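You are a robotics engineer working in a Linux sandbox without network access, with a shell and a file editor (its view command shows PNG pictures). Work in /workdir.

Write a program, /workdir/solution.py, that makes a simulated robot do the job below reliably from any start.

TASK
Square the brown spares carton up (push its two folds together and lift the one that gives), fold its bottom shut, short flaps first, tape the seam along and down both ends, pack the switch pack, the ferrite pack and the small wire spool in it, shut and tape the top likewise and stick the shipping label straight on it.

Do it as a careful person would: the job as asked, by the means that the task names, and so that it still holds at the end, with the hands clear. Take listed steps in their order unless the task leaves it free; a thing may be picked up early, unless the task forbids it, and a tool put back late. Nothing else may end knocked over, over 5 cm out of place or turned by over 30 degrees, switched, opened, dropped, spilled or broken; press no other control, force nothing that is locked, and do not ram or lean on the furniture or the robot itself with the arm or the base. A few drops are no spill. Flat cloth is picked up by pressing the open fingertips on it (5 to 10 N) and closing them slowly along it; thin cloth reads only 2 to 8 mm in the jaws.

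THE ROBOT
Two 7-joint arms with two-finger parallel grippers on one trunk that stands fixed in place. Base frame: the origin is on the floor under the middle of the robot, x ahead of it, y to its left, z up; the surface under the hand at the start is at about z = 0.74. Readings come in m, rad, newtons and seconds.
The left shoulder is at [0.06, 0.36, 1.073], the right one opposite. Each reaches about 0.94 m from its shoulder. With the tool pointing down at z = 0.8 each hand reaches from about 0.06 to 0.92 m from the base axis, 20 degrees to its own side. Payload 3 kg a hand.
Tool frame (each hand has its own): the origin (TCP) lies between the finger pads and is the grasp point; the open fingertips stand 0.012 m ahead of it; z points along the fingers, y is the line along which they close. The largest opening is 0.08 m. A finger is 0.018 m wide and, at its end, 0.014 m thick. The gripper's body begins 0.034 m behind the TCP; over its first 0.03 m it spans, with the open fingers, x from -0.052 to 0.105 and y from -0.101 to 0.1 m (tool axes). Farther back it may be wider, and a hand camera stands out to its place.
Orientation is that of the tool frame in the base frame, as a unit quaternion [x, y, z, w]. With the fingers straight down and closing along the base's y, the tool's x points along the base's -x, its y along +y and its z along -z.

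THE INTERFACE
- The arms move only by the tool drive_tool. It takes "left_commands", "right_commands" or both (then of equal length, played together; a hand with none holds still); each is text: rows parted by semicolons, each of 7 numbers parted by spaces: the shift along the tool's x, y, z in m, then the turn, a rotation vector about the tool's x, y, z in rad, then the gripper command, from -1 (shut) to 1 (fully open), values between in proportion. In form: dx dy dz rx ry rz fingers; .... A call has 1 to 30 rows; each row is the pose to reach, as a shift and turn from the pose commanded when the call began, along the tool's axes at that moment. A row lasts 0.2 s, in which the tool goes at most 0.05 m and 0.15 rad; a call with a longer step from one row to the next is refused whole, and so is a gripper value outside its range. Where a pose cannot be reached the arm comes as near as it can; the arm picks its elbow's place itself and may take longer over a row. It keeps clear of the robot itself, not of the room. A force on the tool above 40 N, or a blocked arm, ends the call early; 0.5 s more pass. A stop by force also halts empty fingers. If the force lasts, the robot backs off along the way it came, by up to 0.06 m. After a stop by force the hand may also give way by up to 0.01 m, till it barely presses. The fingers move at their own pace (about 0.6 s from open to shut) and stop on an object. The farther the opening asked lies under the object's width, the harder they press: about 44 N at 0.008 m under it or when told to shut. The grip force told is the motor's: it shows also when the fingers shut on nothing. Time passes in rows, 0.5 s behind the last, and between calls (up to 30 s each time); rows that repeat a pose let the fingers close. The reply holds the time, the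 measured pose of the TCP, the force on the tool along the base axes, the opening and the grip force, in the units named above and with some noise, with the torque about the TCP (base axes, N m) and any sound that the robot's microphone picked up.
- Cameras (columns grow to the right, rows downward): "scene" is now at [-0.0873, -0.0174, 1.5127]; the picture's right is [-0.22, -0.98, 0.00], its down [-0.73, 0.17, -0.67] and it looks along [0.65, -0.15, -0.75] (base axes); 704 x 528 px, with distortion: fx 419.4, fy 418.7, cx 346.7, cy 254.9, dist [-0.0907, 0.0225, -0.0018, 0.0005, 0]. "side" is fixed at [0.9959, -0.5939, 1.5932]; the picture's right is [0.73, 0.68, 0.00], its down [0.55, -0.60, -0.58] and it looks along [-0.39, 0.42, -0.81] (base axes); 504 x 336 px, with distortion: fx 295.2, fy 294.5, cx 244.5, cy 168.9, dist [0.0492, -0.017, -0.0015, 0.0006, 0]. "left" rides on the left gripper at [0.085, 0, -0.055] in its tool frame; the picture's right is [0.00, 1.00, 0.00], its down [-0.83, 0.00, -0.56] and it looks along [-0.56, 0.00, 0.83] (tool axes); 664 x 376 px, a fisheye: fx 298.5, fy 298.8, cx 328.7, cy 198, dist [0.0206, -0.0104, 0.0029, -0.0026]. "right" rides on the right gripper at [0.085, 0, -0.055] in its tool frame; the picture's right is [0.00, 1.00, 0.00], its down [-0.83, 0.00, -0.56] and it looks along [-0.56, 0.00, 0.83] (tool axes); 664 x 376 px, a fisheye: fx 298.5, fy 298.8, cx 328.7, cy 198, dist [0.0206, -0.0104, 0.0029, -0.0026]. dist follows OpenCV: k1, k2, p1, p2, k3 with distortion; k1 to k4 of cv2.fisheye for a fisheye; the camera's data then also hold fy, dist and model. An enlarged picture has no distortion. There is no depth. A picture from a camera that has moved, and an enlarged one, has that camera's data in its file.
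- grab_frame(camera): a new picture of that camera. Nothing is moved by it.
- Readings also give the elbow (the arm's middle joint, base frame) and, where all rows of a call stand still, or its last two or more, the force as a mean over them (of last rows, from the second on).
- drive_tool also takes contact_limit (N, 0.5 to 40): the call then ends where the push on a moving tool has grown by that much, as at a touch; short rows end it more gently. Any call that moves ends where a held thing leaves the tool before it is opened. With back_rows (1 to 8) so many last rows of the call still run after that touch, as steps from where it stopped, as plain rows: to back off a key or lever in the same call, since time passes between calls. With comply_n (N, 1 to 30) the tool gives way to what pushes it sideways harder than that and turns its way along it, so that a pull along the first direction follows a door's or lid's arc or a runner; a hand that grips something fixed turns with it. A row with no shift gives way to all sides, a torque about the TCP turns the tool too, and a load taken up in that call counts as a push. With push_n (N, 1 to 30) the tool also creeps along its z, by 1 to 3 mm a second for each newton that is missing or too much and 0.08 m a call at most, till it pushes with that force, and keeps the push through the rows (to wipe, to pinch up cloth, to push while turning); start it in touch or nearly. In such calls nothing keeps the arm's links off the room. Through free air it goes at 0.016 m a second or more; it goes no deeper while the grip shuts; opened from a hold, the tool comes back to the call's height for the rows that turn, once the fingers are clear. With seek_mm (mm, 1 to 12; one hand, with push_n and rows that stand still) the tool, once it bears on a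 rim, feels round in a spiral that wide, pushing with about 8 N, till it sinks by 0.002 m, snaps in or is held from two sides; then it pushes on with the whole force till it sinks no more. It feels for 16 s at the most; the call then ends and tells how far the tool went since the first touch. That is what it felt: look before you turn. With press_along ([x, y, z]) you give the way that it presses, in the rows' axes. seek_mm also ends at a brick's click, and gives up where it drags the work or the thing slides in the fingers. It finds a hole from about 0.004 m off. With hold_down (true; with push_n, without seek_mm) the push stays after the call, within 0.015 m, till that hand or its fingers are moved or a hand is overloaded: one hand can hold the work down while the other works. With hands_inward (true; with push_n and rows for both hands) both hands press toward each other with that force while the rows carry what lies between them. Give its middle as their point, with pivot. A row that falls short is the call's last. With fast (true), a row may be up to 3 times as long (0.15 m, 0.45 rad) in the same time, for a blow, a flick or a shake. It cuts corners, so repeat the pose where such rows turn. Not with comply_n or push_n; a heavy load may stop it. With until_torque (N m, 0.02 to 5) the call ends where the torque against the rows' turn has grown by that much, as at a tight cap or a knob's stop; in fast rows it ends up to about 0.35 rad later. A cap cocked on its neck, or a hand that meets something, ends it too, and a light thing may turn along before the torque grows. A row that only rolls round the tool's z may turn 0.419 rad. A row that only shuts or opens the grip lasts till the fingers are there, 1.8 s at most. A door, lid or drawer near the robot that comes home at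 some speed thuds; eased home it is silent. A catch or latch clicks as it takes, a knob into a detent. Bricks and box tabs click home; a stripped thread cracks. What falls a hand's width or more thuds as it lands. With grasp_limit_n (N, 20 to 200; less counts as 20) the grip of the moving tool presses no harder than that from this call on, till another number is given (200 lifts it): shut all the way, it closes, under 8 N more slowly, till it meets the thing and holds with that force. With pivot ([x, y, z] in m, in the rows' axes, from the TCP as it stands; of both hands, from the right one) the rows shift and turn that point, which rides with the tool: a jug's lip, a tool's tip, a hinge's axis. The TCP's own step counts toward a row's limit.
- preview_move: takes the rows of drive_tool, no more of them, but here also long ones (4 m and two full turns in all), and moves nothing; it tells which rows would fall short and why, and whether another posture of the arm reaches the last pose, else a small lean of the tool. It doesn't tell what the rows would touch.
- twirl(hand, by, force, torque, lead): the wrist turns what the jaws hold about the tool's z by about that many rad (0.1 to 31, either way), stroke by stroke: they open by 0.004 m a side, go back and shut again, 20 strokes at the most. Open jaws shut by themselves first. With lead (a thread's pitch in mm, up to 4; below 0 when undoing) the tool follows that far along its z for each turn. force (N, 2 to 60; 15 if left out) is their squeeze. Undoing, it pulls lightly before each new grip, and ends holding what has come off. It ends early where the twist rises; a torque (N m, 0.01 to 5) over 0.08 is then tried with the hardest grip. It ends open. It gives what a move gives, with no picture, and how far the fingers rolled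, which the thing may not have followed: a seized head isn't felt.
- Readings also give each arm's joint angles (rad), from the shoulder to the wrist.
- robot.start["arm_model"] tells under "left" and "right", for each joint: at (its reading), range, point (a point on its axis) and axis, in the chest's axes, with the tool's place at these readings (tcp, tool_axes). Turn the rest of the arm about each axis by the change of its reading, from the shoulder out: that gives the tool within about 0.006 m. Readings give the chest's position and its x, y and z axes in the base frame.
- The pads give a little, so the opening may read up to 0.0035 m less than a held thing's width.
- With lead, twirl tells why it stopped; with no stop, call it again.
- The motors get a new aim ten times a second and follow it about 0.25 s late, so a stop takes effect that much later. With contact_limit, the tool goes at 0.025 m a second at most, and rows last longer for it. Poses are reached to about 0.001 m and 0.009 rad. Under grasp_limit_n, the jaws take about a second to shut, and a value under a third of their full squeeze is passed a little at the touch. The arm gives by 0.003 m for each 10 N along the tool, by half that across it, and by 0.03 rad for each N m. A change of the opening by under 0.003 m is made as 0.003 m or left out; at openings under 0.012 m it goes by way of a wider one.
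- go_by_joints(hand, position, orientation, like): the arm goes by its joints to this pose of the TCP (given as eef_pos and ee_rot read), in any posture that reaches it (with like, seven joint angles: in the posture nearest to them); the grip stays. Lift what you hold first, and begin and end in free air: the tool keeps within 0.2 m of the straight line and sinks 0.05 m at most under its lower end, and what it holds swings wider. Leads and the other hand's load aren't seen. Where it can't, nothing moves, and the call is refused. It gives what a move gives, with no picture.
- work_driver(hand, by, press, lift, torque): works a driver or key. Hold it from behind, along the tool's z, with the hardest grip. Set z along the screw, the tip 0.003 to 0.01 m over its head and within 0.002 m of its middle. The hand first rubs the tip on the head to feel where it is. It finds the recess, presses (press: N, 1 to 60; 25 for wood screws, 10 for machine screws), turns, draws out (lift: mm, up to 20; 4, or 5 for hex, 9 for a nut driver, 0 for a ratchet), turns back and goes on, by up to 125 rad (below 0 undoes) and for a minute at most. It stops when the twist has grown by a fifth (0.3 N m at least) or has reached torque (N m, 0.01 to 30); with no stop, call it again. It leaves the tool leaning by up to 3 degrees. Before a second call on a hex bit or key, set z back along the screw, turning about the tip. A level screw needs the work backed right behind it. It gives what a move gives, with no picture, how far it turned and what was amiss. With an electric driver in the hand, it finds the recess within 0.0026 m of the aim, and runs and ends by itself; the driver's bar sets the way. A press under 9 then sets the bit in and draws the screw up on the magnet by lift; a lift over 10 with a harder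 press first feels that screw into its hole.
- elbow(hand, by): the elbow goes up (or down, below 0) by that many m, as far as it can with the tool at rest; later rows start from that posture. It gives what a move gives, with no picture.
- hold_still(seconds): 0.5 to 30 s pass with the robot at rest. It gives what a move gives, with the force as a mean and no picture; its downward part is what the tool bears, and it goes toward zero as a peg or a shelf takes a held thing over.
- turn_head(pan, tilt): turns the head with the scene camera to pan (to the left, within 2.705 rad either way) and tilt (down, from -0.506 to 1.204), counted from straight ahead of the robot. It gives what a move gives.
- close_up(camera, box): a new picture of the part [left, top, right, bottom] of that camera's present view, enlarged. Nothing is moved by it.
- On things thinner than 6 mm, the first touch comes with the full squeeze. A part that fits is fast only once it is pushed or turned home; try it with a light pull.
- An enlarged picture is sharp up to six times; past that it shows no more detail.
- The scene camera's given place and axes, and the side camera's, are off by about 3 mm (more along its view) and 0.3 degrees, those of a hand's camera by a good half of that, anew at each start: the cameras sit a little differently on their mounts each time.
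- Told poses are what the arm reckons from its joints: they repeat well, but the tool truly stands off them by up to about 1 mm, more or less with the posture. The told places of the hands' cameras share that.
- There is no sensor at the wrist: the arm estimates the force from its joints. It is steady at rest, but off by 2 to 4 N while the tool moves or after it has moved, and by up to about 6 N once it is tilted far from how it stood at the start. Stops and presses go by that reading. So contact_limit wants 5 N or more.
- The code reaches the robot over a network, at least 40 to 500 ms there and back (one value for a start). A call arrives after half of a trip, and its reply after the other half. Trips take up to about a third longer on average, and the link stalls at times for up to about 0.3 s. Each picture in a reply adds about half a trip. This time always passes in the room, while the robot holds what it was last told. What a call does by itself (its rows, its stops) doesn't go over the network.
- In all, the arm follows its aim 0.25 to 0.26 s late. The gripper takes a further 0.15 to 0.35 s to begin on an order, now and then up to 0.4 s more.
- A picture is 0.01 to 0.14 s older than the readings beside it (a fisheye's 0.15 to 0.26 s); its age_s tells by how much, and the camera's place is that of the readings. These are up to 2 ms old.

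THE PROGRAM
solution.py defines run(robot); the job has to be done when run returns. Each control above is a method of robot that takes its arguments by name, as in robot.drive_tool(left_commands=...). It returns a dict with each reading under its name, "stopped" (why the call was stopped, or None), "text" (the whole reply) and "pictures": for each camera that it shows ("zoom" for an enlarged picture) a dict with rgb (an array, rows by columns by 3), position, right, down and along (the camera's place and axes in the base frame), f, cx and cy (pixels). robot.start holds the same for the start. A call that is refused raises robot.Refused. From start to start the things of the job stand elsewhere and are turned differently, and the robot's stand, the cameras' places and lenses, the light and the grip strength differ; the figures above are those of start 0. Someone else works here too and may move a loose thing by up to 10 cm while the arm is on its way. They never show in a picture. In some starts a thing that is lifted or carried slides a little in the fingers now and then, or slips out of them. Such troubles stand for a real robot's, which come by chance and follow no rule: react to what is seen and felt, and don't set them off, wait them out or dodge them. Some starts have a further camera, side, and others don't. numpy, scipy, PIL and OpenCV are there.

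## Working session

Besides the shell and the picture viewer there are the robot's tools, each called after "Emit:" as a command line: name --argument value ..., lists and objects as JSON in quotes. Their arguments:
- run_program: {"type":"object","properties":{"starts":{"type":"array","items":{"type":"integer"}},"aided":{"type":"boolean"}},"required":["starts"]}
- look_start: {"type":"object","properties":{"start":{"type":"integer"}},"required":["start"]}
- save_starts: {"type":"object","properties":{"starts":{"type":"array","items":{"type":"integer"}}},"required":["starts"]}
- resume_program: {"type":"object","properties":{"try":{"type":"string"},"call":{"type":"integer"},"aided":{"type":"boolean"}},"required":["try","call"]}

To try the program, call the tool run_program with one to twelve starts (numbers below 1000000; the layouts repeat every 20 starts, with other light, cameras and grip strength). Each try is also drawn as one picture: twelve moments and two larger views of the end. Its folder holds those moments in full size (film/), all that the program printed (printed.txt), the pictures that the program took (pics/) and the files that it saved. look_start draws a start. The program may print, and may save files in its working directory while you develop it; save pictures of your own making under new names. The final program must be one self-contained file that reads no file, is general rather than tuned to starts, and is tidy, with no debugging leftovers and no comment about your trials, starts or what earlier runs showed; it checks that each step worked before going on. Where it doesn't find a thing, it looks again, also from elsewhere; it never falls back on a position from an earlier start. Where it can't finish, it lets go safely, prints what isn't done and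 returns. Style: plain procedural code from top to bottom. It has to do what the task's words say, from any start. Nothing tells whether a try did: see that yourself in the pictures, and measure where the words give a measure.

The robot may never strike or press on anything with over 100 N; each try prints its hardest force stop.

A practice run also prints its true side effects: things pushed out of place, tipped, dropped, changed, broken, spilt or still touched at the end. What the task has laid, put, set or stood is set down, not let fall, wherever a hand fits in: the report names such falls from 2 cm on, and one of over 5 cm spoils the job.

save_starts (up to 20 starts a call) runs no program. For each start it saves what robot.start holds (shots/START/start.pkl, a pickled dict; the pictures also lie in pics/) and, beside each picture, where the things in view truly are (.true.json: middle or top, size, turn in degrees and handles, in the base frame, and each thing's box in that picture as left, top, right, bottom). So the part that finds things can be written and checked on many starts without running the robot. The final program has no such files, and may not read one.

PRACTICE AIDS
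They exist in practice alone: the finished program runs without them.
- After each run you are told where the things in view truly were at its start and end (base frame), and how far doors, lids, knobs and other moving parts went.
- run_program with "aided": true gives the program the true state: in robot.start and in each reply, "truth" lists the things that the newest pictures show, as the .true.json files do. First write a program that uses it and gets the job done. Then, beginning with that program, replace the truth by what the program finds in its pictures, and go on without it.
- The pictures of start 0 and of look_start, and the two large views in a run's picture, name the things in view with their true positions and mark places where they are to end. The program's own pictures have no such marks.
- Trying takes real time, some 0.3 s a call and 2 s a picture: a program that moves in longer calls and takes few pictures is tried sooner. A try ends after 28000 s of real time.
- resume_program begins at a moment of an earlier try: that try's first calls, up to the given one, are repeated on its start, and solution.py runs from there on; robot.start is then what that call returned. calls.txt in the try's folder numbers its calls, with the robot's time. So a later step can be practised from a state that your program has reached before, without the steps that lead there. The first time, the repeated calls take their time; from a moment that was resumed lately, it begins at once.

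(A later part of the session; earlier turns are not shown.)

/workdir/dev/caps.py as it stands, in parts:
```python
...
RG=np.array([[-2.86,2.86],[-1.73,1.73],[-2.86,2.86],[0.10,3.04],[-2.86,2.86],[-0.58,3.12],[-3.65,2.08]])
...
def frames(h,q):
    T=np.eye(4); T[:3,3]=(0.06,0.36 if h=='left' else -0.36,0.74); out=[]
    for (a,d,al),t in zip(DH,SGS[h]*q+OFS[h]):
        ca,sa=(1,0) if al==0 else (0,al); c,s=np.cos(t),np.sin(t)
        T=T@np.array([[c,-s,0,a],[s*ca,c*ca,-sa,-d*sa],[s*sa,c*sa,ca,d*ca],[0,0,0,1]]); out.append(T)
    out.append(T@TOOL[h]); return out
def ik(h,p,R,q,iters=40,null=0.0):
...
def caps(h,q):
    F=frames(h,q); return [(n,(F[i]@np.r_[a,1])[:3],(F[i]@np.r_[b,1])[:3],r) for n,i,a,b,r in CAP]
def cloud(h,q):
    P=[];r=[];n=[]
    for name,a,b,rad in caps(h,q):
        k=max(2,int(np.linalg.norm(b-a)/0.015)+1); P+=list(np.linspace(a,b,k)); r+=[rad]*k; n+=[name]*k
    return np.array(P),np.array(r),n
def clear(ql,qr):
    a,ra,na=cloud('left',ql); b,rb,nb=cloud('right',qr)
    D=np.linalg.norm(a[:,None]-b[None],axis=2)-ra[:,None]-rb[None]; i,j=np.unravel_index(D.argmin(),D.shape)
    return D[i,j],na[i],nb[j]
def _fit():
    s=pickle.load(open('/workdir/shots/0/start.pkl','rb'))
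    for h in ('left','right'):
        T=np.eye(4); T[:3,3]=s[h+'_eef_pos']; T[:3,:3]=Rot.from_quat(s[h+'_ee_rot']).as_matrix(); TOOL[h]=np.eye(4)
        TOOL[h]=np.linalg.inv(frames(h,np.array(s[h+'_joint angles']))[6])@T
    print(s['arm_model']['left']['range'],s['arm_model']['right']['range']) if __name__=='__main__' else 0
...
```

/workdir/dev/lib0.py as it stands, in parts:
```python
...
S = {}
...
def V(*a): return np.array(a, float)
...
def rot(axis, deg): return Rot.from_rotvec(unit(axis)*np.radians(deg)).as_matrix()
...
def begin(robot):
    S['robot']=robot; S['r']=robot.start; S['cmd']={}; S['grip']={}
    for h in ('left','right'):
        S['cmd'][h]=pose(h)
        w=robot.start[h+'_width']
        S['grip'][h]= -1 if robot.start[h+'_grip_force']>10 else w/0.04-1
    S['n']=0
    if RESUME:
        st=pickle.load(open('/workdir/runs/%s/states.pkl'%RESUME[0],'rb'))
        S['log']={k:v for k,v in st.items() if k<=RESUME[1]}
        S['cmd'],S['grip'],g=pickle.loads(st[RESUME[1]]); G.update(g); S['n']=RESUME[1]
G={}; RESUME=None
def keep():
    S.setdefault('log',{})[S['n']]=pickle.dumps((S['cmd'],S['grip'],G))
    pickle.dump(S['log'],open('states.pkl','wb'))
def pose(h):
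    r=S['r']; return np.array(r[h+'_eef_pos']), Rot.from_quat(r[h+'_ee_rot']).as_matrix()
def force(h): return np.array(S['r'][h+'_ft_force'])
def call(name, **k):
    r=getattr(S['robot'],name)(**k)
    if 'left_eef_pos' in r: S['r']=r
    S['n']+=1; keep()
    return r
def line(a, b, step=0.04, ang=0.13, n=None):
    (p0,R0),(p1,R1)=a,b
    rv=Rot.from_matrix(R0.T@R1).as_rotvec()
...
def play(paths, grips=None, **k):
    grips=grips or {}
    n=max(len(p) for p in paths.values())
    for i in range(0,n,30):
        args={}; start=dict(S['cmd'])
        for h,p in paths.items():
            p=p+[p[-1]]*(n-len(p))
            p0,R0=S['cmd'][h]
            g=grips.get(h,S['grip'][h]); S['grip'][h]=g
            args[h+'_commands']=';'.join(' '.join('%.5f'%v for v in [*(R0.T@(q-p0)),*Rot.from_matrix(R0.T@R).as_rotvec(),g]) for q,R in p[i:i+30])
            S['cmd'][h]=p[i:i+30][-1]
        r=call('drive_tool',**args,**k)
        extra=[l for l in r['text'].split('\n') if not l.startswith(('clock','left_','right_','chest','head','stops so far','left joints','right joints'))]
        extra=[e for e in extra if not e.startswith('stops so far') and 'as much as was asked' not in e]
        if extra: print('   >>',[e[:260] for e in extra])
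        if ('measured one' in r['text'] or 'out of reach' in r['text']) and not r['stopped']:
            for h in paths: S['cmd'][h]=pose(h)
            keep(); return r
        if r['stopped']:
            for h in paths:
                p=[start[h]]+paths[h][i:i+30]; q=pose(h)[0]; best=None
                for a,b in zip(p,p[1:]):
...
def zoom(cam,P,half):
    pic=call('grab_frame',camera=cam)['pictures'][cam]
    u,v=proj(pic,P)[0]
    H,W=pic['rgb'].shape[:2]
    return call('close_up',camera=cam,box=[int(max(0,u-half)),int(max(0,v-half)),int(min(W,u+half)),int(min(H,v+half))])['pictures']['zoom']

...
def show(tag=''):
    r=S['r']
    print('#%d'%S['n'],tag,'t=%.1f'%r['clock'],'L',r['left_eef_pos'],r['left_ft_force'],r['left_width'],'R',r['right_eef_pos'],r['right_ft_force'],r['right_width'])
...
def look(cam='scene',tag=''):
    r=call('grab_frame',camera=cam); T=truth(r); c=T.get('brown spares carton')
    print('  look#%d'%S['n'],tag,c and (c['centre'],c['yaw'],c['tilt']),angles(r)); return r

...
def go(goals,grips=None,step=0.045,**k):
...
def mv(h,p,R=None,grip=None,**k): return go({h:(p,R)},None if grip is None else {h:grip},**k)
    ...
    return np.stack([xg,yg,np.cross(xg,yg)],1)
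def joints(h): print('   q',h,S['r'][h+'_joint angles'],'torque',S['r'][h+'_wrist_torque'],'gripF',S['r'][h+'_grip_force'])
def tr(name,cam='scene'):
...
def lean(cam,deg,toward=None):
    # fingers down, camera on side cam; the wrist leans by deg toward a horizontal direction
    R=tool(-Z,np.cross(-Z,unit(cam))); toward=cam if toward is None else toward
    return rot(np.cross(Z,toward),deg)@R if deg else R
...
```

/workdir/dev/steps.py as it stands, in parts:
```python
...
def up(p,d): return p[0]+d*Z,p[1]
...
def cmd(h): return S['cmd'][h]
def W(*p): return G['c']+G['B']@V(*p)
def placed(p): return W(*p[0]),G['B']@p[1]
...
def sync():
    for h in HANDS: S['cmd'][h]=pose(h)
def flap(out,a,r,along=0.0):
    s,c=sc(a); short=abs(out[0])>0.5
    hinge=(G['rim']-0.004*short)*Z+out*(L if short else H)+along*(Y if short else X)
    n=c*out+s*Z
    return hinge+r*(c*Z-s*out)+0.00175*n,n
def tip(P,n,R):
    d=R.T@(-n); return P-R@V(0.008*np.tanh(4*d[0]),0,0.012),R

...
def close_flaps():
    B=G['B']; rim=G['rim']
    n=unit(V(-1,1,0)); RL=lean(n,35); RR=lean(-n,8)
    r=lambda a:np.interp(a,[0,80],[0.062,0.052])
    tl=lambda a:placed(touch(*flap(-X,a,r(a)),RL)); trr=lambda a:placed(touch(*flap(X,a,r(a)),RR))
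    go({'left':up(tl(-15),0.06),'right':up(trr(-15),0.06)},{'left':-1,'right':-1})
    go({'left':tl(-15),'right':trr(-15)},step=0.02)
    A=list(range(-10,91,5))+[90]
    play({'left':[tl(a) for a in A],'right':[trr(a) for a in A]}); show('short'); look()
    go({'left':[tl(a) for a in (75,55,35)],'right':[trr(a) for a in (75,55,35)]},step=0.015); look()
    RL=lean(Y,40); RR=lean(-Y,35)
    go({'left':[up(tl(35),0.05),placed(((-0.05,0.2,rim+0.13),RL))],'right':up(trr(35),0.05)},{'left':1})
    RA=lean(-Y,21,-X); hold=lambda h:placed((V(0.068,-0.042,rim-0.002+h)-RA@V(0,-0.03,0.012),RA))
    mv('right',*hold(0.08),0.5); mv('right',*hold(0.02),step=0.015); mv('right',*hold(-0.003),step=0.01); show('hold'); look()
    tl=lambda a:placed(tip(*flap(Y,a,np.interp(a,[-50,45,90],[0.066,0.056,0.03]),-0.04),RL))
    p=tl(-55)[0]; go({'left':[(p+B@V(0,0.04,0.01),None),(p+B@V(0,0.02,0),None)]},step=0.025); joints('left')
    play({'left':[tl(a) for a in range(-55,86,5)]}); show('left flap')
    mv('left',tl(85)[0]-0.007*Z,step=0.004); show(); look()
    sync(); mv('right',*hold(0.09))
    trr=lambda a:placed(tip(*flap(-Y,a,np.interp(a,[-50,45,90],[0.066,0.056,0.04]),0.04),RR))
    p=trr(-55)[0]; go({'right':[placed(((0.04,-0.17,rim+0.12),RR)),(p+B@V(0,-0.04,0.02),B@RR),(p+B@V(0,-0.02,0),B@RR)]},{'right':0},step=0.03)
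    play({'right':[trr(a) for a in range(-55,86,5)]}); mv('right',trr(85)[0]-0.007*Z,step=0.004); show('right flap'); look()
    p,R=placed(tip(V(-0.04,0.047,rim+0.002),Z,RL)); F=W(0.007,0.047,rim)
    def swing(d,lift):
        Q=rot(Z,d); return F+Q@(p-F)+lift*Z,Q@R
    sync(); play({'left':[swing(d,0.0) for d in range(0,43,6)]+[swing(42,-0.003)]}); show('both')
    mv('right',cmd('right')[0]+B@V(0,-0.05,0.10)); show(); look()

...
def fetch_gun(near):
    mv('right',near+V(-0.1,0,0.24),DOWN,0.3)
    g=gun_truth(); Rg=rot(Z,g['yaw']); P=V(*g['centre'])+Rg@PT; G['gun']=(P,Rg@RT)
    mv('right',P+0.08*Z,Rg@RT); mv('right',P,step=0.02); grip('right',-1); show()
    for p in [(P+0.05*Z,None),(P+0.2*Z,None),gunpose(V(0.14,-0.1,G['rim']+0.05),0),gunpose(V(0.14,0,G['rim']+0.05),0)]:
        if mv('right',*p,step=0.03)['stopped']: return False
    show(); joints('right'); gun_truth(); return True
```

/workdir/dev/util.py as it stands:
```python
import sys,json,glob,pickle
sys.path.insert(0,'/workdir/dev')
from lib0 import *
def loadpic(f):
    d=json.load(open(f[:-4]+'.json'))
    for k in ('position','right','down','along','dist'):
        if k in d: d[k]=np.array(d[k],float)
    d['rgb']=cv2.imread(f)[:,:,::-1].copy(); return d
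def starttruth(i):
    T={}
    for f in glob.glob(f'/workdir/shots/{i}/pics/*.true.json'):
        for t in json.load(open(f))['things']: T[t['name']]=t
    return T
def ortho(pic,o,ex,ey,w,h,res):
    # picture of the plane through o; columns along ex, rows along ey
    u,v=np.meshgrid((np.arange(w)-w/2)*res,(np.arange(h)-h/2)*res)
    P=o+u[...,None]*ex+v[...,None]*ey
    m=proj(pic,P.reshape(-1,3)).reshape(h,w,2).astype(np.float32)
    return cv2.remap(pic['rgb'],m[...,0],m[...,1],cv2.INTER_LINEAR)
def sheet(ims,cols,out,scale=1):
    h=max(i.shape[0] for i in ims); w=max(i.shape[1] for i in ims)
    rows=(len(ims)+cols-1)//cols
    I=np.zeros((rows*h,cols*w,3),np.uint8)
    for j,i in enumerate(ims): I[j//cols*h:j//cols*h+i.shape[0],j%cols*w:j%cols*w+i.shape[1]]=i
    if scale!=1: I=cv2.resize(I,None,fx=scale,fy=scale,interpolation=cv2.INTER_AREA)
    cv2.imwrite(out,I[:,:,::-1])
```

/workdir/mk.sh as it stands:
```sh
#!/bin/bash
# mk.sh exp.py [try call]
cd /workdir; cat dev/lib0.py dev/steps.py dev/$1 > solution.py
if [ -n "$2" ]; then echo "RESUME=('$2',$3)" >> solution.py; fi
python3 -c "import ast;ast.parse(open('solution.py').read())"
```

```bash
cd /workdir/dev; python3 - <<'E'
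s=open('lib0.py').read()
s=s.replace("    S['n']+=1; keep()\n","    S['n']+=1; keep()\n    if not S.get('dry'): open('joints.txt','a').write(repr((S['n'],name,{a:b for a,b in k.items() if a.endswith('commands') or a in('hand','like','position','orientation')},S['r']['left_joint angles'],S['r']['right_joint angles']))+'\\n')\n")
s=s.replace("def keep():\n","def keep():\n    if S.get('dry'): return\n")
open('lib0.py','w').write(s)
E
cat > dry.py <<'E'
import caps, numpy as np, pickle, sys
from scipy.spatial.transform import Rotation as Rot
class Fake:
    def __init__(s,start=16,null=0.0,verbose=True):
        s.start=pickle.load(open(f'/workdir/shots/{start}/start.pkl','rb')); s.null=null; s.n=0; s.verbose=verbose; s.worst=[9,9,0]
        s.q={h:np.array(s.start[h+'_joint angles']) for h in ('left','right')}; s.cmd={h:s.pose(h) for h in s.q}; s.g={h:1 for h in s.q}
    def pose(s,h): T=caps.frames(h,s.q[h])[7]; return T[:3,3],T[:3,:3]
    def reply(s):
        r={'text':'','stopped':None,'clock':0}
        for h in s.q:
            p,R=s.cmd[h]; r.update({h+'_eef_pos':list(p.round(4)),h+'_ee_rot':list(Rot.from_matrix(R).as_quat()),h+'_ft_force':[0,0,0],h+'_width':0.003,h+'_grip_force':0,h+'_joint angles':list(s.q[h].round(2)),h+'_wrist_torque':[0,0,0]})
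        return r
    def drive_tool(s,**k):
        s.n+=1; rows={h:np.array([[float(v) for v in r.split()] for r in k[h+'_commands'].split(';')]) for h in s.q if h+'_commands' in k}
        c0=dict(s.cmd); best=(9,); err=0; mg={h:(9,0) for h in s.q}; jump=0
        for i in range(len(next(iter(rows.values())))):
            for h,r in rows.items():
                p,R=c0[h]; s.cmd[h]=(p+R@r[i,:3],R@Rot.from_rotvec(r[i,3:6]).as_matrix()); q0=s.q[h]
                s.q[h],e=caps.ik(h,*s.cmd[h],s.q[h],iters=12 if s.null else 30,null=s.null); err=max(err,e); jump=max(jump,abs(s.q[h]-q0).max())
                m=np.minimum(s.q[h]-caps.RG[:,0],caps.RG[:,1]-s.q[h]); mg[h]=min(mg[h],(m.min(),m.argmin()))
            best=min(best,caps.clear(s.q['left'],s.q['right']))
        s.worst=[min(s.worst[0],best[0]),min(s.worst[1],*[mg[h][0] for h in rows]),max(s.worst[2],err)]
        if s.verbose: print('%3d clear %.3f %s-%s err %.3f jump %.2f'%(s.n,*best,err,jump),*['%s %s m%.2f/%d'%(h[0],s.q[h].round(2),*mg[h]) for h in rows])
        return s.reply()
    def go_by_joints(s,hand,position,orientation,like=None):
        s.n+=1; s.cmd[hand]=(np.array(position),Rot.from_quat(orientation).as_matrix())
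        s.q[hand],e=caps.ik(hand,*s.cmd[hand],s.q[hand] if like is None else like,iters=100)
        if s.verbose: print(s.n,'joints',hand,s.q[hand].round(2),round(e,4))
        return s.reply()
    def grab_frame(s,**k): s.n+=1; return s.reply()
def load(*files):
    ns={}; exec('\n'.join(open('/workdir/dev/'+f).read() for f in ('lib0.py','steps.py')+files),ns)
    ns['S']['dry']=1; ns['look']=lambda *a,**k:ns['call']('grab_frame',camera='scene'); ns['show']=lambda *a:0; ns['joints']=lambda h:0
    return ns
E
cat > t2.py <<'E'
from dry import *
from util import *
for null in (0,):
    ns=load(); f=Fake(16,null); ns['begin'](f); T=starttruth(16); c=T['brown spares carton']; o=V(*c['centre'][:2],0.74)
    ns['G'].update(c=o,B=rot(Z,c['yaw']+90))
    ns['truth']=lambda r=None:{'brown spares carton':c,'brown spares carton back bottom flap':{'pivot':o+rot(Z,-3)@V(-0.0455,-0.123,0.1)},'brown spares carton left wall':{'now':39}}
    ns['open_up'](); ns['stand_up'](V(0.46,-0.112,0.74),0); ns['G']['r']=0.06; ns['square'](); ns['close_flaps']()
E
python3 t2.py
```

```text
  1 clear 0.252 body-body err 0.000 jump 0.16 l [ 0.3   0.38  0.28  2.33 -0.23  0.46 -0.85] m0.63/3 r [-0.06  0.15  0.09  2.7  -0.04  0.29 -1.44] m0.34/3
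   >> ['']
  2 clear 0.265 l7-l5c err 0.000 jump 0.04 l [ 0.25  0.56  0.28  2.32 -0.23  0.23 -0.91] m0.71/3 r [-0.16  0.37  0.17  2.66  0.06  0.11 -1.57] m0.34/3
   >> ['']
  3 clear 0.258 l7-l5c err 0.000 jump 0.01 l [ 0.28  0.58  0.28  2.3  -0.23  0.25 -0.88] m0.72/3 r [-0.12  0.37  0.17  2.66  0.06  0.11 -1.54] m0.38/3
   >> ['']
  4 clear 0.251 l7-l5c err 0.000 jump 0.01 l [ 0.28  0.57  0.28  2.3  -0.23  0.24 -0.89] m0.74/3 r [-0.13  0.13  0.24  2.7   0.12  0.31 -1.52] m0.34/3
   >> ['']
  6 clear 0.225 l7-l5c err 0.000 jump 0.02 l [ 0.28  0.57  0.28  2.3  -0.23  0.24 -0.89] m0.74/3 r [-0.06 -0.01  0.31  2.67  0.16  0.48 -1.41] m0.34/3
   >> ['']
  8 clear 0.192 l7-bbox err 0.000 jump 0.02 l [ 0.2   0.55  0.29  2.36 -0.23  0.22 -0.95] m0.68/3 r [ 0.02  0.01  0.4   2.57  0.12  0.54 -1.2 ] m0.38/3
   >> ['']
 10 clear 0.199 l7-bbox err 0.000 jump 0.04 l [ 0.28  0.57  0.28  2.3  -0.23  0.24 -0.89] m0.69/3 r [-0.07 -0.01  0.31  2.67  0.16  0.47 -1.42] m0.37/3
   >> ['']
 12 clear 0.232 l7-l5c err 0.000 jump 0.04 r [-0.12 -0.04  0.25  2.7   0.17  0.47 -1.55] m0.34/3
   >> ['']
 13 clear 0.250 l7-l5c err 0.000 jump 0.10 l [ 0.07  0.08  0.54  2.33  0.08  0.69 -1.08] m0.68/3 r [-0.12 -0.38  0.22  2.57  0.19  0.95 -1.54] m0.34/3
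   >> ['']
 15 clear 0.265 l7-l5c err 0.000 jump 0.07 r [-0.31 -0.37 -0.06  2.51  0.05  1.02 -1.91] m0.46/3
   >> ['']
 16 clear 0.246 bbox-l2 err 0.001 jump 1.04 l [-0.9  -0.36  1.98  2.79  0.03 -0.58 -0.6 ] m0.00/5
   >> ['']
 17 clear 0.228 l5a-l2 err 0.085 jump 0.27 l [-0.8  -1.19  2.09  2.64  0.17 -0.58 -0.06] m0.00/5
   >> ['']
 18 clear 0.196 l5a-l2 err 0.109 jump 0.06 l [-0.98 -1.18  2.1   2.57  0.08 -0.58 -0.1 ] m0.00/5
   >> ['']
 19 clear 0.198 l5a-l2 err 0.107 jump 0.08 l [-1.08 -0.78  2.1   2.6   0.12 -0.58 -0.52] m0.00/5
   >> ['']
 21 clear 0.267 l5a-l2 err 0.157 jump 1.14 l [-2.35 -0.4   2.86  1.63 -2.47 -0.58  1.75] m0.00/2
   >> ['']
 23 clear 0.035 l5c-l5b err 1.158 jump 1.92 l [-2.86 -1.73 -1.09  3.04 -2.15  2.24  1.5 ] m0.00/0
   >> ['']
 24 clear 0.260 fing-l2 err 0.671 jump 0.05 l [-2.86 -1.73 -1.23  3.04 -2.09  2.1   1.54] m0.00/0
   >> ['']
 25 clear 0.310 fing-l2 err 0.712 jump 0.05 l [-2.86 -1.73 -1.36  3.04 -2.05  1.99  1.55] m0.00/0
   >> ['']
pinch radius 0.04379999999999998
 27 clear 0.311 l5b-l2 err 0.000 jump 0.07 r [-0.15 -0.29  0.24  2.38  0.08  1.05 -1.53] m0.53/3
   >> ['']
 28 clear 0.236 l4-body err 0.000 jump 0.11 r [ 0.12 -0.04  0.28  2.21  0.12  1.22 -2.8 ] m0.66/3
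   >> ['']
 29 clear 0.217 l5a-l5c err 0.000 jump 0.05 r [ 0.12  0.05  0.28  2.27  0.1   1.07 -2.79] m0.77/3
   >> ['']
 30 clear 0.217 l5a-l5c err 0.000 jump 0.00 r [ 0.12  0.05  0.28  2.27  0.1   1.07 -2.79] m0.77/3
   >> ['']
 32 clear 0.225 l5a-l5c err 0.922 jump 2.42 l [-2.42 -0.04 -2.73  2.9   0.38 -0.58  0.91] m0.00/0 r [ 0.07  0.34  0.02  1.98  0.75  1.2  -3.56] m0.02/6
   >> ['']
 34 clear 0.230 body-body err 0.447 jump 0.40 l [-2.86 -0.12 -2.6   2.88 -0.   -0.58  1.02] m0.00/0 r [-0.64  0.27  0.7   2.2   0.66  1.12 -3.6 ] m0.00/6
   >> ['']
 36 clear 0.244 body-body err 0.059 jump 0.00 l [-2.86 -0.12 -2.59  2.88 -0.   -0.58  1.02] m0.00/5 r [-0.64  0.27  0.7   2.2   0.66  1.12 -3.6 ] m0.05/6
   >> ['']
 37 clear 0.267 body-body err 0.051 jump 0.27 l [-2.86  0.38 -2.82  2.95 -0.75 -0.46  1.69] m0.00/0 r [-0.55  0.11  0.51  2.08  0.68  1.39 -3.56] m0.05/6
   >> ['']
 39 clear 0.155 body-l2 err 0.000 jump 0.98 l [-2.44  0.14 -2.82  2.55 -0.65  0.16  0.87] m0.00/2 r [ 0.15  0.22  0.26  1.88  0.08  1.1  -1.99] m0.16/6
   >> ['']
 40 clear 0.109 l5c-l5c err 0.000 jump 0.20 l [-2.5  -0.03 -2.82  2.48 -1.25  0.12  1.39] m0.04/2 r [ 0.16  0.29  0.26  1.94  0.07  0.97 -1.99] m1.10/3
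   >> ['']
 41 clear -0.016 l5c-l5c err 0.000 jump 0.04 l [-2.62 -0.29 -2.85  2.25 -1.58  0.08  1.55] m0.01/2 r [ 0.18  0.18  0.29  2.28  0.12  0.74 -1.98] m0.76/3
   >> ['']
 43 clear -0.013 l5c-l5c err 0.000 jump 0.09 l [-2.57 -0.13 -2.84  2.38 -1.28  0.09  1.33] m0.01/2 r [ 0.16  0.18  0.28  2.13  0.1   0.89 -1.99] m0.78/3
   >> ['']
 45 clear 0.032 body-body err 0.028 jump 1.59 l [-2.86  0.39 -2.86  2.65  1.08  0.81 -1.83] m0.00/0 r [ 0.07  0.02  0.28  2.27  0.83  0.82 -1.8 ] m0.77/3
   >> ['']
 46 clear 0.153 bbox-l5c err 0.000 jump 0.26 r [-0.07 -0.2   0.54  2.63 -0.17  0.36 -0.95] m0.41/3
   >> ['']
 47 clear 0.171 fing-bbox err 0.000 jump 0.12 r [-0.24 -0.02  0.64  2.63 -0.58  0.23 -0.62] m0.40/3
   >> ['']
 48 clear 0.173 fing-l7 err 0.000 jump 0.09 r [-0.25  0.07  0.62  2.6  -0.85  0.22 -0.4 ] m0.41/3
   >> ['']
 50 clear 0.148 fing-bbox err 0.022 jump 0.08 l [-2.83  0.09 -2.83  2.59  1.32  0.59 -2.07] m0.00/0
   >> ['']
 51 clear 0.039 bbox-l7 err 0.000 jump 0.03 l [-2.71 -0.18 -2.71  2.35  1.38  0.37 -1.99] m0.05/0
   >> ['']
 52 clear 0.047 body-bbox err 0.000 jump 0.01 l [-2.71 -0.2  -2.71  2.34  1.4   0.37 -2.02] m0.15/0
   >> ['']
 54 clear 0.045 bbox-bbox err 0.000 jump 0.39 r [-0.12 -0.24  0.6   2.63 -0.09  0.39 -1.01] m0.40/3
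   >> ['']
 55 clear 0.080 bbox-body err 0.000 jump 0.29 r [ 0.13 -0.06 -0.11  2.53  0.84  0.87 -2.17] m0.40/3
   >> ['']
 56 clear 0.084 body-fing err 0.000 jump 0.03 r [ 0.29  0.04  0.05  2.48  1.03  0.68 -2.08] m0.51/3
   >> ['']
 57 clear 0.086 body-bbox err 0.000 jump 0.01 r [ 0.29  0.06  0.05  2.48  1.05  0.67 -2.1 ] m0.56/3
   >> ['']
 59 clear 0.044 fing-body err 0.230 jump 0.53 l [-2.16 -0.26 -2.86  2.1   2.86 -0.08 -2.9 ] m0.00/2
   >> ['']
 60 clear 0.081 body-body err 0.000 jump 0.08 r [ 0.21 -0.19 -0.02  2.49  0.8   0.9  -1.91] m0.54/3
   >> ['']
```

```bash
cd /workdir/dev; sed -i "s/extra=\[e for e in extra if not/extra=[e for e in extra if e and not/" lib0.py; cat >> caps.py <<'E'
def family(h,p,R,n=60,seed=0,sep=0.45):
    rng=np.random.default_rng(seed); out=[]
    for i in range(n):
        q=rng.uniform(RG[:,0],RG[:,1])*V(.6,.6,.8,1,1,1,1); q,e=ik(h,p,R,q,iters=60)
        m=np.minimum(q-RG[:,0],RG[:,1]-q).min()
        if e<1e-3 and m>0.12 and all(abs(q-o).max()>sep for o,_ in out): out.append((q,m))
    return sorted(out,key=lambda o:frames(h,o[0])[3][2,3],reverse=True)
def lowest(h,q):
    P,r,n=cloud(h,q); k=[i for i,x in enumerate(n) if x[0]=='l' and x not in('l2',)]; return (P[k,2]-r[k]).min()
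E
cat > t3.py <<'E'
from caps import *
import dry
ns=dry.load(); G=ns['G']
for c in (V(0.5,-0.14,0.74),V(0.61,-0.29,0.74)):
  G.update(c=c,B=np.eye(3),rim=0.167); rim=0.167
  RA=lean(-Y,21,-X); pr=ns['placed']((V(0.068,-0.042,rim-0.002)-RA@V(0,-0.03,0.012),RA))
  qr,e=ik('right',*pr,[-0.25,0.07,0.62,2.6,-0.85,0.22,-0.4]); print('right',qr.round(2),e)
  for RL in (lean(-Y,50,Y),lean(Y,40)):
    pl=ns['placed'](ns['tip'](V(-0.04,0.047,rim),Z,RL)); print()
    for q,m in family('left',*pl,n=40,sep=0.7)[:7]: print(q.round(2),'m %.2f'%m,'elbow',frames('left',q)[3][:3,3].round(2),'low %.2f'%lowest('left',q),'%.3f %s %s'%clear(q,qr))
E
python3 t3.py
```

```text
right [-0.3   0.13  0.58  2.53 -0.83  0.22 -0.52] 3.6115067789979375e-05

[ 1.24  0.32 -0.5   2.22  1.72  0.7   0.92] m 0.82 elbow [0.15 0.21 1.35] low 0.96 0.028 cam l7
[-1.74 -0.35  2.47  2.22  1.75  0.76  0.93] m 0.39 elbow [0.14 0.2  1.35] low 0.96 0.028 cam l7
[0.1  0.37 0.72 2.21 1.51 0.38 0.9 ] m 0.83 elbow [0.23 0.29 1.35] low 0.96 0.028 cam l7
[-0.18  0.86  0.91  1.79 -2.71 -0.37 -1.57] m 0.15 elbow [0.34 0.35 1.24] low 0.96 0.028 cam l7
[ 2.63 -1.   -2.01  2.28 -0.98  0.03 -3.51] m 0.14 elbow [0.34 0.43 1.21] low 0.92 0.028 cam l7
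[-0.63  1.31  1.27  2.21 -1.45  0.3  -3.24] m 0.41 elbow [0.36 0.48 1.13] low 0.93 0.028 cam l7
[ 2.07  1.57 -1.55  2.32  2.44  1.76  1.39] m 0.16 elbow [-0.02  0.04  1.07] low 0.95 0.028 cam l7

[ 0.87  0.28 -0.05  2.2   1.37  0.47 -1.95] m 0.84 elbow [0.17 0.23 1.35] low 0.98 0.049 bbox bbox
[ 0.14  0.36  0.73  2.23  1.1   0.27 -1.83] m 0.81 elbow [0.22 0.28 1.35] low 0.98 0.049 bbox bbox
[-1.57 -0.4   2.34  2.19  1.55  0.69 -1.98] m 0.52 elbow [0.12 0.19 1.34] low 0.98 0.049 bbox bbox
[ 1.81  0.54 -1.08  2.19  1.65  0.85 -1.98] m 0.85 elbow [0.08 0.15 1.32] low 0.98 0.049 bbox bbox
[-0.3   0.61  1.11  2.33  0.23  0.07 -1.19] m 0.65 elbow [0.28 0.35 1.31] low 0.96 0.049 bbox bbox
[-0.53  1.03  1.23  2.22 -1.16  0.31 -0.17] m 0.70 elbow [0.35 0.44 1.21] low 0.97 0.049 bbox bbox
[-1.07 -1.49  1.56  2.25  2.19  1.65 -1.73] m 0.24 elbow [-0.02  0.04  1.1 ] low 0.98 0.049 bbox bbox
right [-0.55  0.33  0.53  2.3  -0.64  0.23 -1.04] 7.058685724328996e-07

[ 1.15  0.79 -0.45  1.52  1.58  0.77  1.3 ] m 0.78 elbow [0.21 0.12 1.24] low 0.96 0.028 cam l7
[0.39 0.82 0.57 1.58 0.82 0.34 1.53] m 0.55 elbow [0.3  0.21 1.24] low 0.95 0.028 cam l7
[-1.92 -0.82  2.58  1.52  1.65  0.83  1.31] m 0.28 elbow [0.2  0.11 1.24] low 0.96 0.028 cam l7
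[ 1.68  1.56 -1.51  1.59  2.43  1.47  1.59] m 0.17 elbow [0.11 0.04 1.07] low 0.94 0.028 cam l7
[-1.46 -1.59  1.6   1.59  2.46  1.49  1.6 ] m 0.14 elbow [0.11 0.04 1.06] low 0.94 0.028 cam l7
[-0.15  1.57  1.39  1.53 -1.27  0.55 -3.52] m 0.13 elbow [0.38 0.33 1.06] low 0.92 0.028 cam l7

[ 0.96  0.75 -0.17  1.49  1.1   0.62 -1.54] m 0.98 elbow [0.23 0.14 1.25] low 0.98 0.049 bbox bbox
[ 0.35  0.84  0.6   1.56  0.25  0.37 -1.11] m 0.89 elbow [0.31 0.22 1.23] low 0.96 0.049 bbox bbox
[-1.81 -0.89  2.44  1.46  1.48  0.87 -1.62] m 0.42 elbow [0.18 0.1  1.22] low 0.98 0.049 bbox bbox
[ 1.43  0.97 -0.89  1.46  1.61  0.97 -1.62] m 0.76 elbow [0.16 0.08 1.21] low 0.98 0.049 bbox bbox
[-0.05  1.32  1.22  1.49 -1.02  0.58 -0.39] m 0.41 elbow [0.38 0.3  1.12] low 0.96 0.049 bbox bbox
[-1.49 -1.5   1.63  1.5   2.19  1.42 -1.49] m 0.23 elbow [0.12 0.04 1.09] low 0.97 0.049 bbox bbox
```

```bash
cd /workdir; cat >> dev/lib0.py <<'E'
def rows(h,p):
    p0,R0=S['cmd'][h]
    return ';'.join(' '.join('%.5f'%v for v in [*(R0.T@(q-p0)),*Rot.from_matrix(R0.T@R).as_rotvec(),S['grip'][h]]) for q,R in p)
def preview(paths):
    r=call('preview_move',**{h+'_commands':rows(h,p) for h,p in paths.items()}); return r['text']
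def jump(h,p,R,like=None):
    k={} if like is None else {'like':[float(v) for v in like]}
    S['cmd'][h]=(np.array(p),R)
    return call('go_by_joints',hand=h,position=[float(v) for v in p],orientation=[float(v) for v in Rot.from_matrix(R).as_quat()],**k)
E
cat > dev/e22.py <<'E'
def run(robot):
    begin(robot); joints('left'); joints('right'); rim=G['rim']; B=G['B']
    for name,RL in (('out40',lean(Y,40)),('out50',lean(Y,50)),('out60',lean(Y,60))):
      for u in (-0.04,0.0,0.04):
        tl=lambda a:placed(tip(*flap(Y,a,np.interp(a,[-50,45,90],[0.066,0.056,0.03]),u),RL))
        print(name,u,preview({'left':[tl(a) for a in range(-55,86,10)]})[:330])
    RL=lean(Y,40); u=-0.04
    go({'left':(tl(-55)[0]+V(0,0.03,0),RL)})
    play({'left':[tl(a) for a in range(-55,86,5)]}); show(); joints('left'); joints('right')
E
./mk.sh e22.py 034_start16 49
```

```text
(no output)
```

Emit:
resume_program --try "034_start16" --call 49 --aided true

```text
start 16: the program ran to its end; ended at 104 s after 11 calls; force stops 0; side effects: spares carton back bottom is still touched; spares carton right bottom is still touched; spares carton front bottom is still touched; spares carton left bottom is still touched; picture: runs/035_start16/film.png
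truly, at the start (base frame, m): brown spares carton middle [0.479, -0.062, 0.742], turned -93.0 degrees; switch pack middle [0.417, 0.214, 0.757], turned -89.0 degrees; brown spares carton inside top [0.44, -0.06, 0.818], turned -93.0 degrees; ferrite pack middle [0.513, 0.177, 0.756], turned -108.0 degrees; small wire spool middle [0.454, 0.323, 0.756], turned 88.0 degrees; shipping label middle [0.605, 0.289, 0.815], turned -95.0 degrees; label feeder middle [0.638, 0.286, 0.777], turned -95.0 degrees; carton leaflet middle [0.88, -0.137, 0.873], turned -86.0 degrees; brown spares carton front top flap middle [0.563, -0.066, 0.742], turned to 0.0 degrees (shut 90.0, open 0.0); brown spares carton left top flap middle [0.561, -0.031, 0.748], turned to 0.0 degrees (shut 90.0, open 0.0); brown spares carton back top flap middle [0.555, -0.216, 0.751], turned to 0.0 degrees (shut 90.0, open 0.0); brown spares carton left wall middle [0.481, -0.027, 0.748], turned to 2.0 degrees (shut 90.0, open 0.0); brown spares carton back wall middle [0.472, -0.211, 0.751], turned to 178.0 degrees (shut 90.0, open 0.0); brown spares carton left bottom flap middle [0.401, -0.022, 0.748], turned to 0.0 degrees (shut 90.0, open 0.0); brown spares carton front bottom flap middle [0.396, -0.057, 0.742], turned to 0.0 degrees (shut 90.0, open 0.0); brown spares carton back bottom flap middle [0.388, -0.207, 0.751], turned to 0.0 degrees (shut 90.0, open 0.0)
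truly, at the end (base frame, m): brown spares carton middle [0.463, -0.182, 0.861], turned 0.0 degrees; switch pack middle [0.417, 0.214, 0.757], turned -89.0 degrees; brown spares carton inside top [0.463, -0.106, 0.901], turned 0.0 degrees; ferrite pack middle [0.513, 0.177, 0.756], turned -108.0 degrees; small wire spool middle [0.454, 0.323, 0.756], turned 88.0 degrees; shipping label middle [0.605, 0.289, 0.815], turned -95.0 degrees; brown spares carton back bottom flap middle [0.469, -0.04, 0.944], turned to 16.3 degrees (shut 90.0, open 0.0); brown spares carton right bottom flap middle [0.54, -0.104, 0.904], turned to 88.4 degrees (shut 90.0, open 0.0); brown spares carton front bottom flap middle [0.463, -0.21, 0.933], turned to -46.0 degrees (shut 90.0, open 0.0); brown spares carton left bottom flap middle [0.392, -0.107, 0.905], turned to 87.2 degrees (shut 90.0, open 0.0); brown spares carton back wall middle [0.469, -0.029, 0.861], turned to 92.6 degrees (shut 90.0, open 0.0); brown spares carton front top flap middle [0.463, -0.186, 0.778], turned to -5.2 degrees (shut 90.0, open 0.0); brown spares carton left wall middle [0.354, -0.106, 0.861], turned to 87.4 degrees (shut 90.0, open 0.0); brown spares carton right top flap middle [0.577, -0.106, 0.781], turned to 0.7 degrees (shut 90.0, open 0.0); brown spares carton back top flap middle [0.469, -0.03, 0.778], turned to 1.3 degrees (shut 90.0, open 0.0); brown spares carton left top flap middle [0.353, -0.105, 0.781], turned to -1.3 degrees (shut 90.0, open 0.0)
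truly, parts that move: brown spares carton front top flap turns from 90 (shut) to 0 (open) degrees: 0 at the start, -5.2 to 2.5 on the way, -5.2 at the end; brown spares carton left top flap turns from 90 (shut) to 0 (open) degrees: 0 at the start, -1.4 to 0 on the way, -1.3 at the end; brown spares carton back top flap turns from 90 (shut) to 0 (open) degrees: 0 at the start, -0.7 to 3.5 on the way, 1.3 at the end; brown spares carton left wall turns from 90 (shut) to 0 (open) degrees: 2 at the start, 2 to 135 on the way, 87.4 at the end; brown spares carton back wall turns from 90 (shut) to 0 (open) degrees: 178 at the start, 45 to 178 on the way, 92.6 at the end; brown spares carton left bottom flap turns from 90 (shut) to 0 (open) degrees: 0 at the start, 0 to 89.4 on the way, 87.2 at the end; brown spares carton front bottom flap turns from 90 (shut) to 0 (open) degrees: 0 at the start, -46 to 0.2 on the way, -46 at the end; brown spares carton back bottom flap turns from 90 (shut) to 0 (open) degrees: 0 at the start, -44.5 to 16.4 on the way, 16.3 at the end
   q left [-1.906, 0.501, 2.445, 2.712, 0.572, 0.511, -1.489] torque [-0.38, -0.19, -0.07] gripF 0.1
   q right [-1.115, -0.534, 1.759, 2.571, 0.997, 0.332, -1.761] torque [-0.62, 0.69, -0.05] gripF 0.5
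out40 -0.04 left hand would fall short: row 8, 9, 10, 11, 12, 13, 14, 15 (row 8: the arm would meet the other arm; short by 0.007 m and 0.0 rad; another posture of the arm reaches the last pose)
out40 0.0 left hand would fall short: row 11, 12, 13, 14, 15 (row 11: the arm would meet the other arm; short by 0.007 m and 0.0 rad; another posture of the arm reaches the last pose)
out40 0.04 every row is in reach
out50 -0.04 left hand would fall short: row 11, 12 (row 11: the arm would meet the other arm; short by 0.014 m and 0.0 rad; another posture of the arm reaches the last pose)
out50 0.0 every row is in reach
out50 0.04 every row is in reach
out60 -0.04 every row is in reach
out60 0.0 every row is in reach
out60 0.04 every row is in reach
   >> ['left hand out of reach, approached as far as the arm can: row 15 (row 15: the arm would meet the other arm; short by 0.006 m and 0.0 rad)']
#60  t=103.8 L [0.4194, -0.03, 0.9703] [2.4, 4.7, -1.4] 0.08 R [0.4956, -0.1552, 0.9061] [-0.4, -2.6, 13.6] 0.0601
   q left [-1.222, -0.002, 2.011, 2.447, 1.269, 0.492, -1.881] torque [-0.48, 0.18, -0.11] gripF 0.0
   q right [-1.121, -0.529, 1.766, 2.573, 1.002, 0.325, -1.766] torque [-0.54, 0.46, 0.05] gripF 0.1
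```

```bash
cd /workdir/dev; python3 - <<'E'
from caps import *
ql=V(-1.222, -0.002, 2.011, 2.447, 1.269, 0.492, -1.881); qr=V(-1.121, -0.529, 1.766, 2.573, 1.002, 0.325, -1.766)
print(clear(ql,qr)); 
for h,q in (('left',ql),('right',qr)): print([f[:3,3].round(2) for f in frames(h,q)[3:]])
T=frames('right',qr)[7]
for q,m in family('right',T[:3,3],T[:3,:3],n=60,sep=0.5): print(q.round(2),'m %.2f'%m,'elbow',frames('right',q)[3][:3,3].round(2),'wrist',frames('right',q)[5][:3,3].round(2),'%.3f %s %s'%clear(ql,q))
E
```

```text
(np.float64(0.014527002115526363), 'bbox', 'l5c')
[array([0.12, 0.3 , 1.39]), array([0.34, 0.08, 1.15]), array([0.34, 0.08, 1.15]), array([0.42, 0.1 , 1.13]), array([ 0.42, -0.03,  0.97])]
[array([ 0.06, -0.17,  1.34]), array([ 0.34, -0.14,  1.07]), array([ 0.34, -0.14,  1.07]), array([ 0.42, -0.15,  1.1 ]), array([ 0.5 , -0.16,  0.91])]
[ 0.91  0.04 -0.52  2.62 -0.65  0.2  -0.56] m 0.42 elbow [ 0.14 -0.32  1.39] wrist [ 0.38 -0.23  1.08] 0.069 fing bbox
[ 0.21  0.04  0.17  2.61 -0.73  0.22 -0.5 ] m 0.43 elbow [ 0.15 -0.33  1.39] wrist [ 0.38 -0.23  1.09] 0.069 fing bbox
[ 1.47  0.07 -1.06  2.63 -0.53  0.18 -0.65] m 0.41 elbow [ 0.14 -0.31  1.39] wrist [ 0.37 -0.22  1.08] 0.069 fing bbox
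[-0.35  0.06  0.72  2.6  -0.8   0.24 -0.45] m 0.44 elbow [ 0.15 -0.34  1.39] wrist [ 0.39 -0.23  1.09] 0.069 fing bbox
[ 2.27 -0.15 -1.91  2.57 -0.99  0.32 -0.31] m 0.47 elbow [ 0.17 -0.37  1.38] wrist [ 0.4  -0.24  1.09] 0.069 fing bbox
[-1.    0.27  1.36  2.55 -1.15  0.42 -0.22] m 0.49 elbow [ 0.18 -0.4   1.37] wrist [ 0.41 -0.24  1.09] 0.069 fing bbox
[-1.18 -0.34  1.79  2.63  0.6   0.19 -1.48] m 0.41 elbow [ 0.09 -0.22  1.36] wrist [ 0.34 -0.16  1.07] 0.030 body l5c
[ 2.02 -0.77 -1.62  2.52 -1.51  0.86 -0.08] m 0.52 elbow [ 0.23 -0.52  1.3 ] wrist [ 0.42 -0.24  1.1 ] 0.069 fing bbox
[-1.03 -1.12  1.64  2.52  1.49  0.83 -1.99] m 0.52 elbow [-0.02 -0.07  1.21] wrist [ 0.35 -0.12  1.07] -0.005 bbox l5c
[ 2.02 -1.49 -1.52  2.53 -1.83  1.5  -0.14] m 0.24 elbow [ 0.27 -0.61  1.1 ] wrist [ 0.41 -0.24  1.1 ] 0.069 fing bbox
```

```bash
cd /workdir
python3 - <<'E'
s=open('dev/steps.py').read()
a=s.index("    RL=lean(Y,40); RR=lean(-Y,35)"); b=s.index("PT=V(")
s=s[:a]+'''    go({'left':up(tl(35),0.06),'right':up(trr(35),0.06)})

def long_flaps():
    B=G['B']; rim=G['rim']
    RL=lean(Y,45); RR=lean(-Y,35)
    tl=lambda a:placed(tip(*flap(Y,a,np.interp(a,[-50,45,90],[0.066,0.056,0.03]),-0.04),RL))
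    p=tl(-55)[0]
    mv('left',W(-0.07,0.15,rim+0.15),grip=1)
    jump('left',p+B@V(0,0.05,0.08),B@RL,[-0.5,1.0,1.2,2.3,-1.3,0.5,-0.2]); joints('left')
    RA=lean(-Y,21,-X); hold=lambda h:placed((V(0.068,-0.042,rim-0.002+h)-RA@V(0,-0.03,0.012),RA))
    jump('right',*hold(0.11),[-0.9,0.6,1.3,2.54,-1.3,0.6,-0.15]); joints('right')
    mv('right',*hold(0.08),0.5); mv('right',*hold(0.02),step=0.015); mv('right',*hold(-0.002),step=0.01); show('hold'); look(); joints('right')
    go({'left':[(p+B@V(0,0.04,0.01),None),(p+B@V(0,0.02,0),None)]},step=0.025); joints('left')
    play({'left':[tl(a) for a in range(-55,86,5)]}); show('left flap'); joints('left')
    mv('left',tl(85)[0]-0.007*Z,step=0.004); show(); look()
    sync(); mv('right',*hold(0.09))
    trr=lambda a:placed(tip(*flap(-Y,a,np.interp(a,[-50,45,90],[0.066,0.056,0.04]),0.04),RR))
    p=trr(-55)[0]; go({'right':[placed(((0.04,-0.17,rim+0.12),RR)),(p+B@V(0,-0.04,0.02),B@RR),(p+B@V(0,-0.02,0),B@RR)]},{'right':0},step=0.03)
    play({'right':[trr(a) for a in range(-55,86,5)]}); mv('right',trr(85)[0]-0.007*Z,step=0.004); show('right flap'); look(); joints('right')
    sync(); play({'left':[swing(d,0.0) for d in range(0,43,6)]+[swing(42,-0.003)]}); show('both'); joints('left')
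    mv('right',cmd('right')[0]+B@V(0,-0.05,0.10)); show(); look()
def swing(d,lift):
    p,R=placed(tip(V(-0.04,0.047,G['rim']+0.002),Z,lean(Y,45))); F=W(0.007,0.047,G['rim'])
    Q=rot(Z,d); return F+Q@(p-F)+lift*Z,Q@R

'''+s[b:]
open('dev/steps.py','w').write(s)
E
cat > dev/e23.py <<'E'
def run(robot):
    begin(robot)
    go({h:up(cmd(h),0.06) for h in HANDS})
    long_flaps()
    fetch_gun(V(0.55,-0.449,0.769))
E
./mk.sh e23.py 034_start16 44
```

```text
(no output)
```

Emit:
resume_program --try "034_start16" --call 44 --aided true

```text
start 16: the program ran to its end; ended at 103 s after 8 calls; force stops 1, the hardest at 46 N; side effects: spares carton right bottom is still touched; picture: runs/036_start16/film.png
truly, at the start (base frame, m): brown spares carton middle [0.479, -0.062, 0.742], turned -93.0 degrees; switch pack middle [0.417, 0.214, 0.757], turned -89.0 degrees; brown spares carton inside top [0.44, -0.06, 0.818], turned -93.0 degrees; ferrite pack middle [0.513, 0.177, 0.756], turned -108.0 degrees; small wire spool middle [0.454, 0.323, 0.756], turned 88.0 degrees; shipping label middle [0.605, 0.289, 0.815], turned -95.0 degrees; label feeder middle [0.638, 0.286, 0.777], turned -95.0 degrees; carton leaflet middle [0.88, -0.137, 0.873], turned -86.0 degrees; brown spares carton front top flap middle [0.563, -0.066, 0.742], turned to 0.0 degrees (shut 90.0, open 0.0); brown spares carton left top flap middle [0.561, -0.031, 0.748], turned to 0.0 degrees (shut 90.0, open 0.0); brown spares carton back top flap middle [0.555, -0.216, 0.751], turned to 0.0 degrees (shut 90.0, open 0.0); brown spares carton left wall middle [0.481, -0.027, 0.748], turned to 2.0 degrees (shut 90.0, open 0.0); brown spares carton back wall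 middle [0.472, -0.211, 0.751], turned to 178.0 degrees (shut 90.0, open 0.0); brown spares carton left bottom flap middle [0.401, -0.022, 0.748], turned to 0.0 degrees (shut 90.0, open 0.0); brown spares carton front bottom flap middle [0.396, -0.057, 0.742], turned to 0.0 degrees (shut 90.0, open 0.0); brown spares carton back bottom flap middle [0.388, -0.207, 0.751], turned to 0.0 degrees (shut 90.0, open 0.0)
truly, at the end (base frame, m): brown spares carton middle [0.412, -0.272, 0.861], turned -1.0 degrees; switch pack middle [0.417, 0.214, 0.757], turned -89.0 degrees; brown spares carton inside top [0.413, -0.195, 0.901], turned -1.0 degrees; ferrite pack middle [0.513, 0.177, 0.756], turned -108.0 degrees; small wire spool middle [0.454, 0.323, 0.756], turned 88.0 degrees; shipping label middle [0.605, 0.289, 0.815], turned -95.0 degrees; brown spares carton right bottom flap middle [0.504, -0.194, 0.926], turned to 53.2 degrees (shut 90.0, open 0.0); brown spares carton back bottom flap middle [0.434, -0.097, 0.938], turned to -36.0 degrees (shut 90.0, open 0.0); brown spares carton right wall middle [0.534, -0.199, 0.861], turned to 82.9 degrees (shut 90.0, open 0.0); brown spares carton back wall middle [0.434, -0.12, 0.861], turned to 97.1 degrees (shut 90.0, open 0.0); brown spares carton right top flap middle [0.534, -0.199, 0.782], turned to 0.7 degrees (shut 90.0, open 0.0); brown spares carton back top flap middle [0.434, -0.12, 0.778], turned to 0.9 degrees (shut 90.0, open 0.0); brown spares carton left bottom flap middle [0.338, -0.196, 0.93], turned to 46.0 degrees (shut 90.0, open 0.0); brown spares carton front bottom flap middle [0.411, -0.294, 0.938], turned to -35.8 degrees (shut 90.0, open 0.0); brown spares carton left wall middle [0.311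, -0.192, 0.861], turned to 82.9 degrees (shut 90.0, open 0.0); brown spares carton front top flap middle [0.412, -0.272, 0.778], turned to -0.2 degrees (shut 90.0, open 0.0)
truly, parts that move: brown spares carton front top flap turns from 90 (shut) to 0 (open) degrees: 0 at the start, -0.4 to 2.5 on the way, -0.2 at the end; brown spares carton left top flap turns from 90 (shut) to 0 (open) degrees: 0 at the start, -1.4 to 0 on the way, -1.3 at the end; brown spares carton back top flap turns from 90 (shut) to 0 (open) degrees: 0 at the start, -0.7 to 1.1 on the way, 0.9 at the end; brown spares carton left wall turns from 90 (shut) to 0 (open) degrees: 2 at the start, 2 to 135 on the way, 82.9 at the end; brown spares carton back wall turns from 90 (shut) to 0 (open) degrees: 178 at the start, 45 to 178 on the way, 97.1 at the end; brown spares carton left bottom flap turns from 90 (shut) to 0 (open) degrees: 0 at the start, 0 to 89.4 on the way, 46 at the end; brown spares carton front bottom flap turns from 90 (shut) to 0 (open) degrees: 0 at the start, -44.2 to 0.2 on the way, -35.8 at the end; brown spares carton back bottom flap turns from 90 (shut) to 0 (open) degrees: 0 at the start, -44.5 to 0.1 on the way, -36 at the end
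   q left [-1.361, 1.176, 1.71, 2.676, -0.883, 0.55, -0.525] torque [-0.4, -0.07, -0.15] gripF 0.2
   q right [-1.543, 0.522, 2.023, 2.529, -1.011, 0.764, -0.379] torque [-0.25, 0.3, -0.2] gripF 18.4
   >> ['stopped in row 4 (right hand): the force on the tool passed its limit at 46 N (the readings are from after the stop); the commanded pose is now the measured one']
#51 STOP t=102.3 L [0.4205, 0.0842, 1.0259] [1.7, 3.6, -1.6] 0.08 R [0.4967, -0.1492, 0.919] [1.0, 1.3, 1.0] 0.0601
  look#52  ([0.411, -0.272, 0.861], -1.0, 90) bb=-36 bt=1 bw=97 fb=-36 ft=-0 lb=46 lw=83 rb=54 rt=1 rw=83
```

```bash
cd /workdir
cat >> dev/lib0.py <<'E'
def repose(h,p,R,like,z=1.15):
    q=S['cmd'][h][0]; out=1 if h=='left' else -1
    if q[2]<z-0.01: mv(h,V(q[0],q[1]+0.04*out,z))
    jump(h,V(p[0],p[1]+0.04*out,z),R,like); joints(h)
E
python3 - <<'E'
s=open('dev/steps.py').read()
s=s.replace("""    mv('left',W(-0.07,0.15,rim+0.15),grip=1)
    jump('left',p+B@V(0,0.05,0.08),B@RL,[-0.5,1.0,1.2,2.3,-1.3,0.5,-0.2]); joints('left')
""","""    mv('left',W(-0.07,0.2,0.41),grip=1)
    repose('left',p+B@V(0,0.05,0.08),B@RL,[-0.5,1.0,1.2,2.3,-1.3,0.5,-0.2]); mv('left',p+B@V(0,0.05,0.08))
""")
s=s.replace("jump('right',*hold(0.11),[-0.9,0.6,1.3,2.54,-1.3,0.6,-0.15]); joints('right')","repose('right',*hold(0.11),[-0.9,0.6,1.3,2.54,-1.3,0.6,-0.15]); look()")
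open('dev/steps.py','w').write(s)
E
./mk.sh e23.py 034_start16 44
```

```text
(no output)
```

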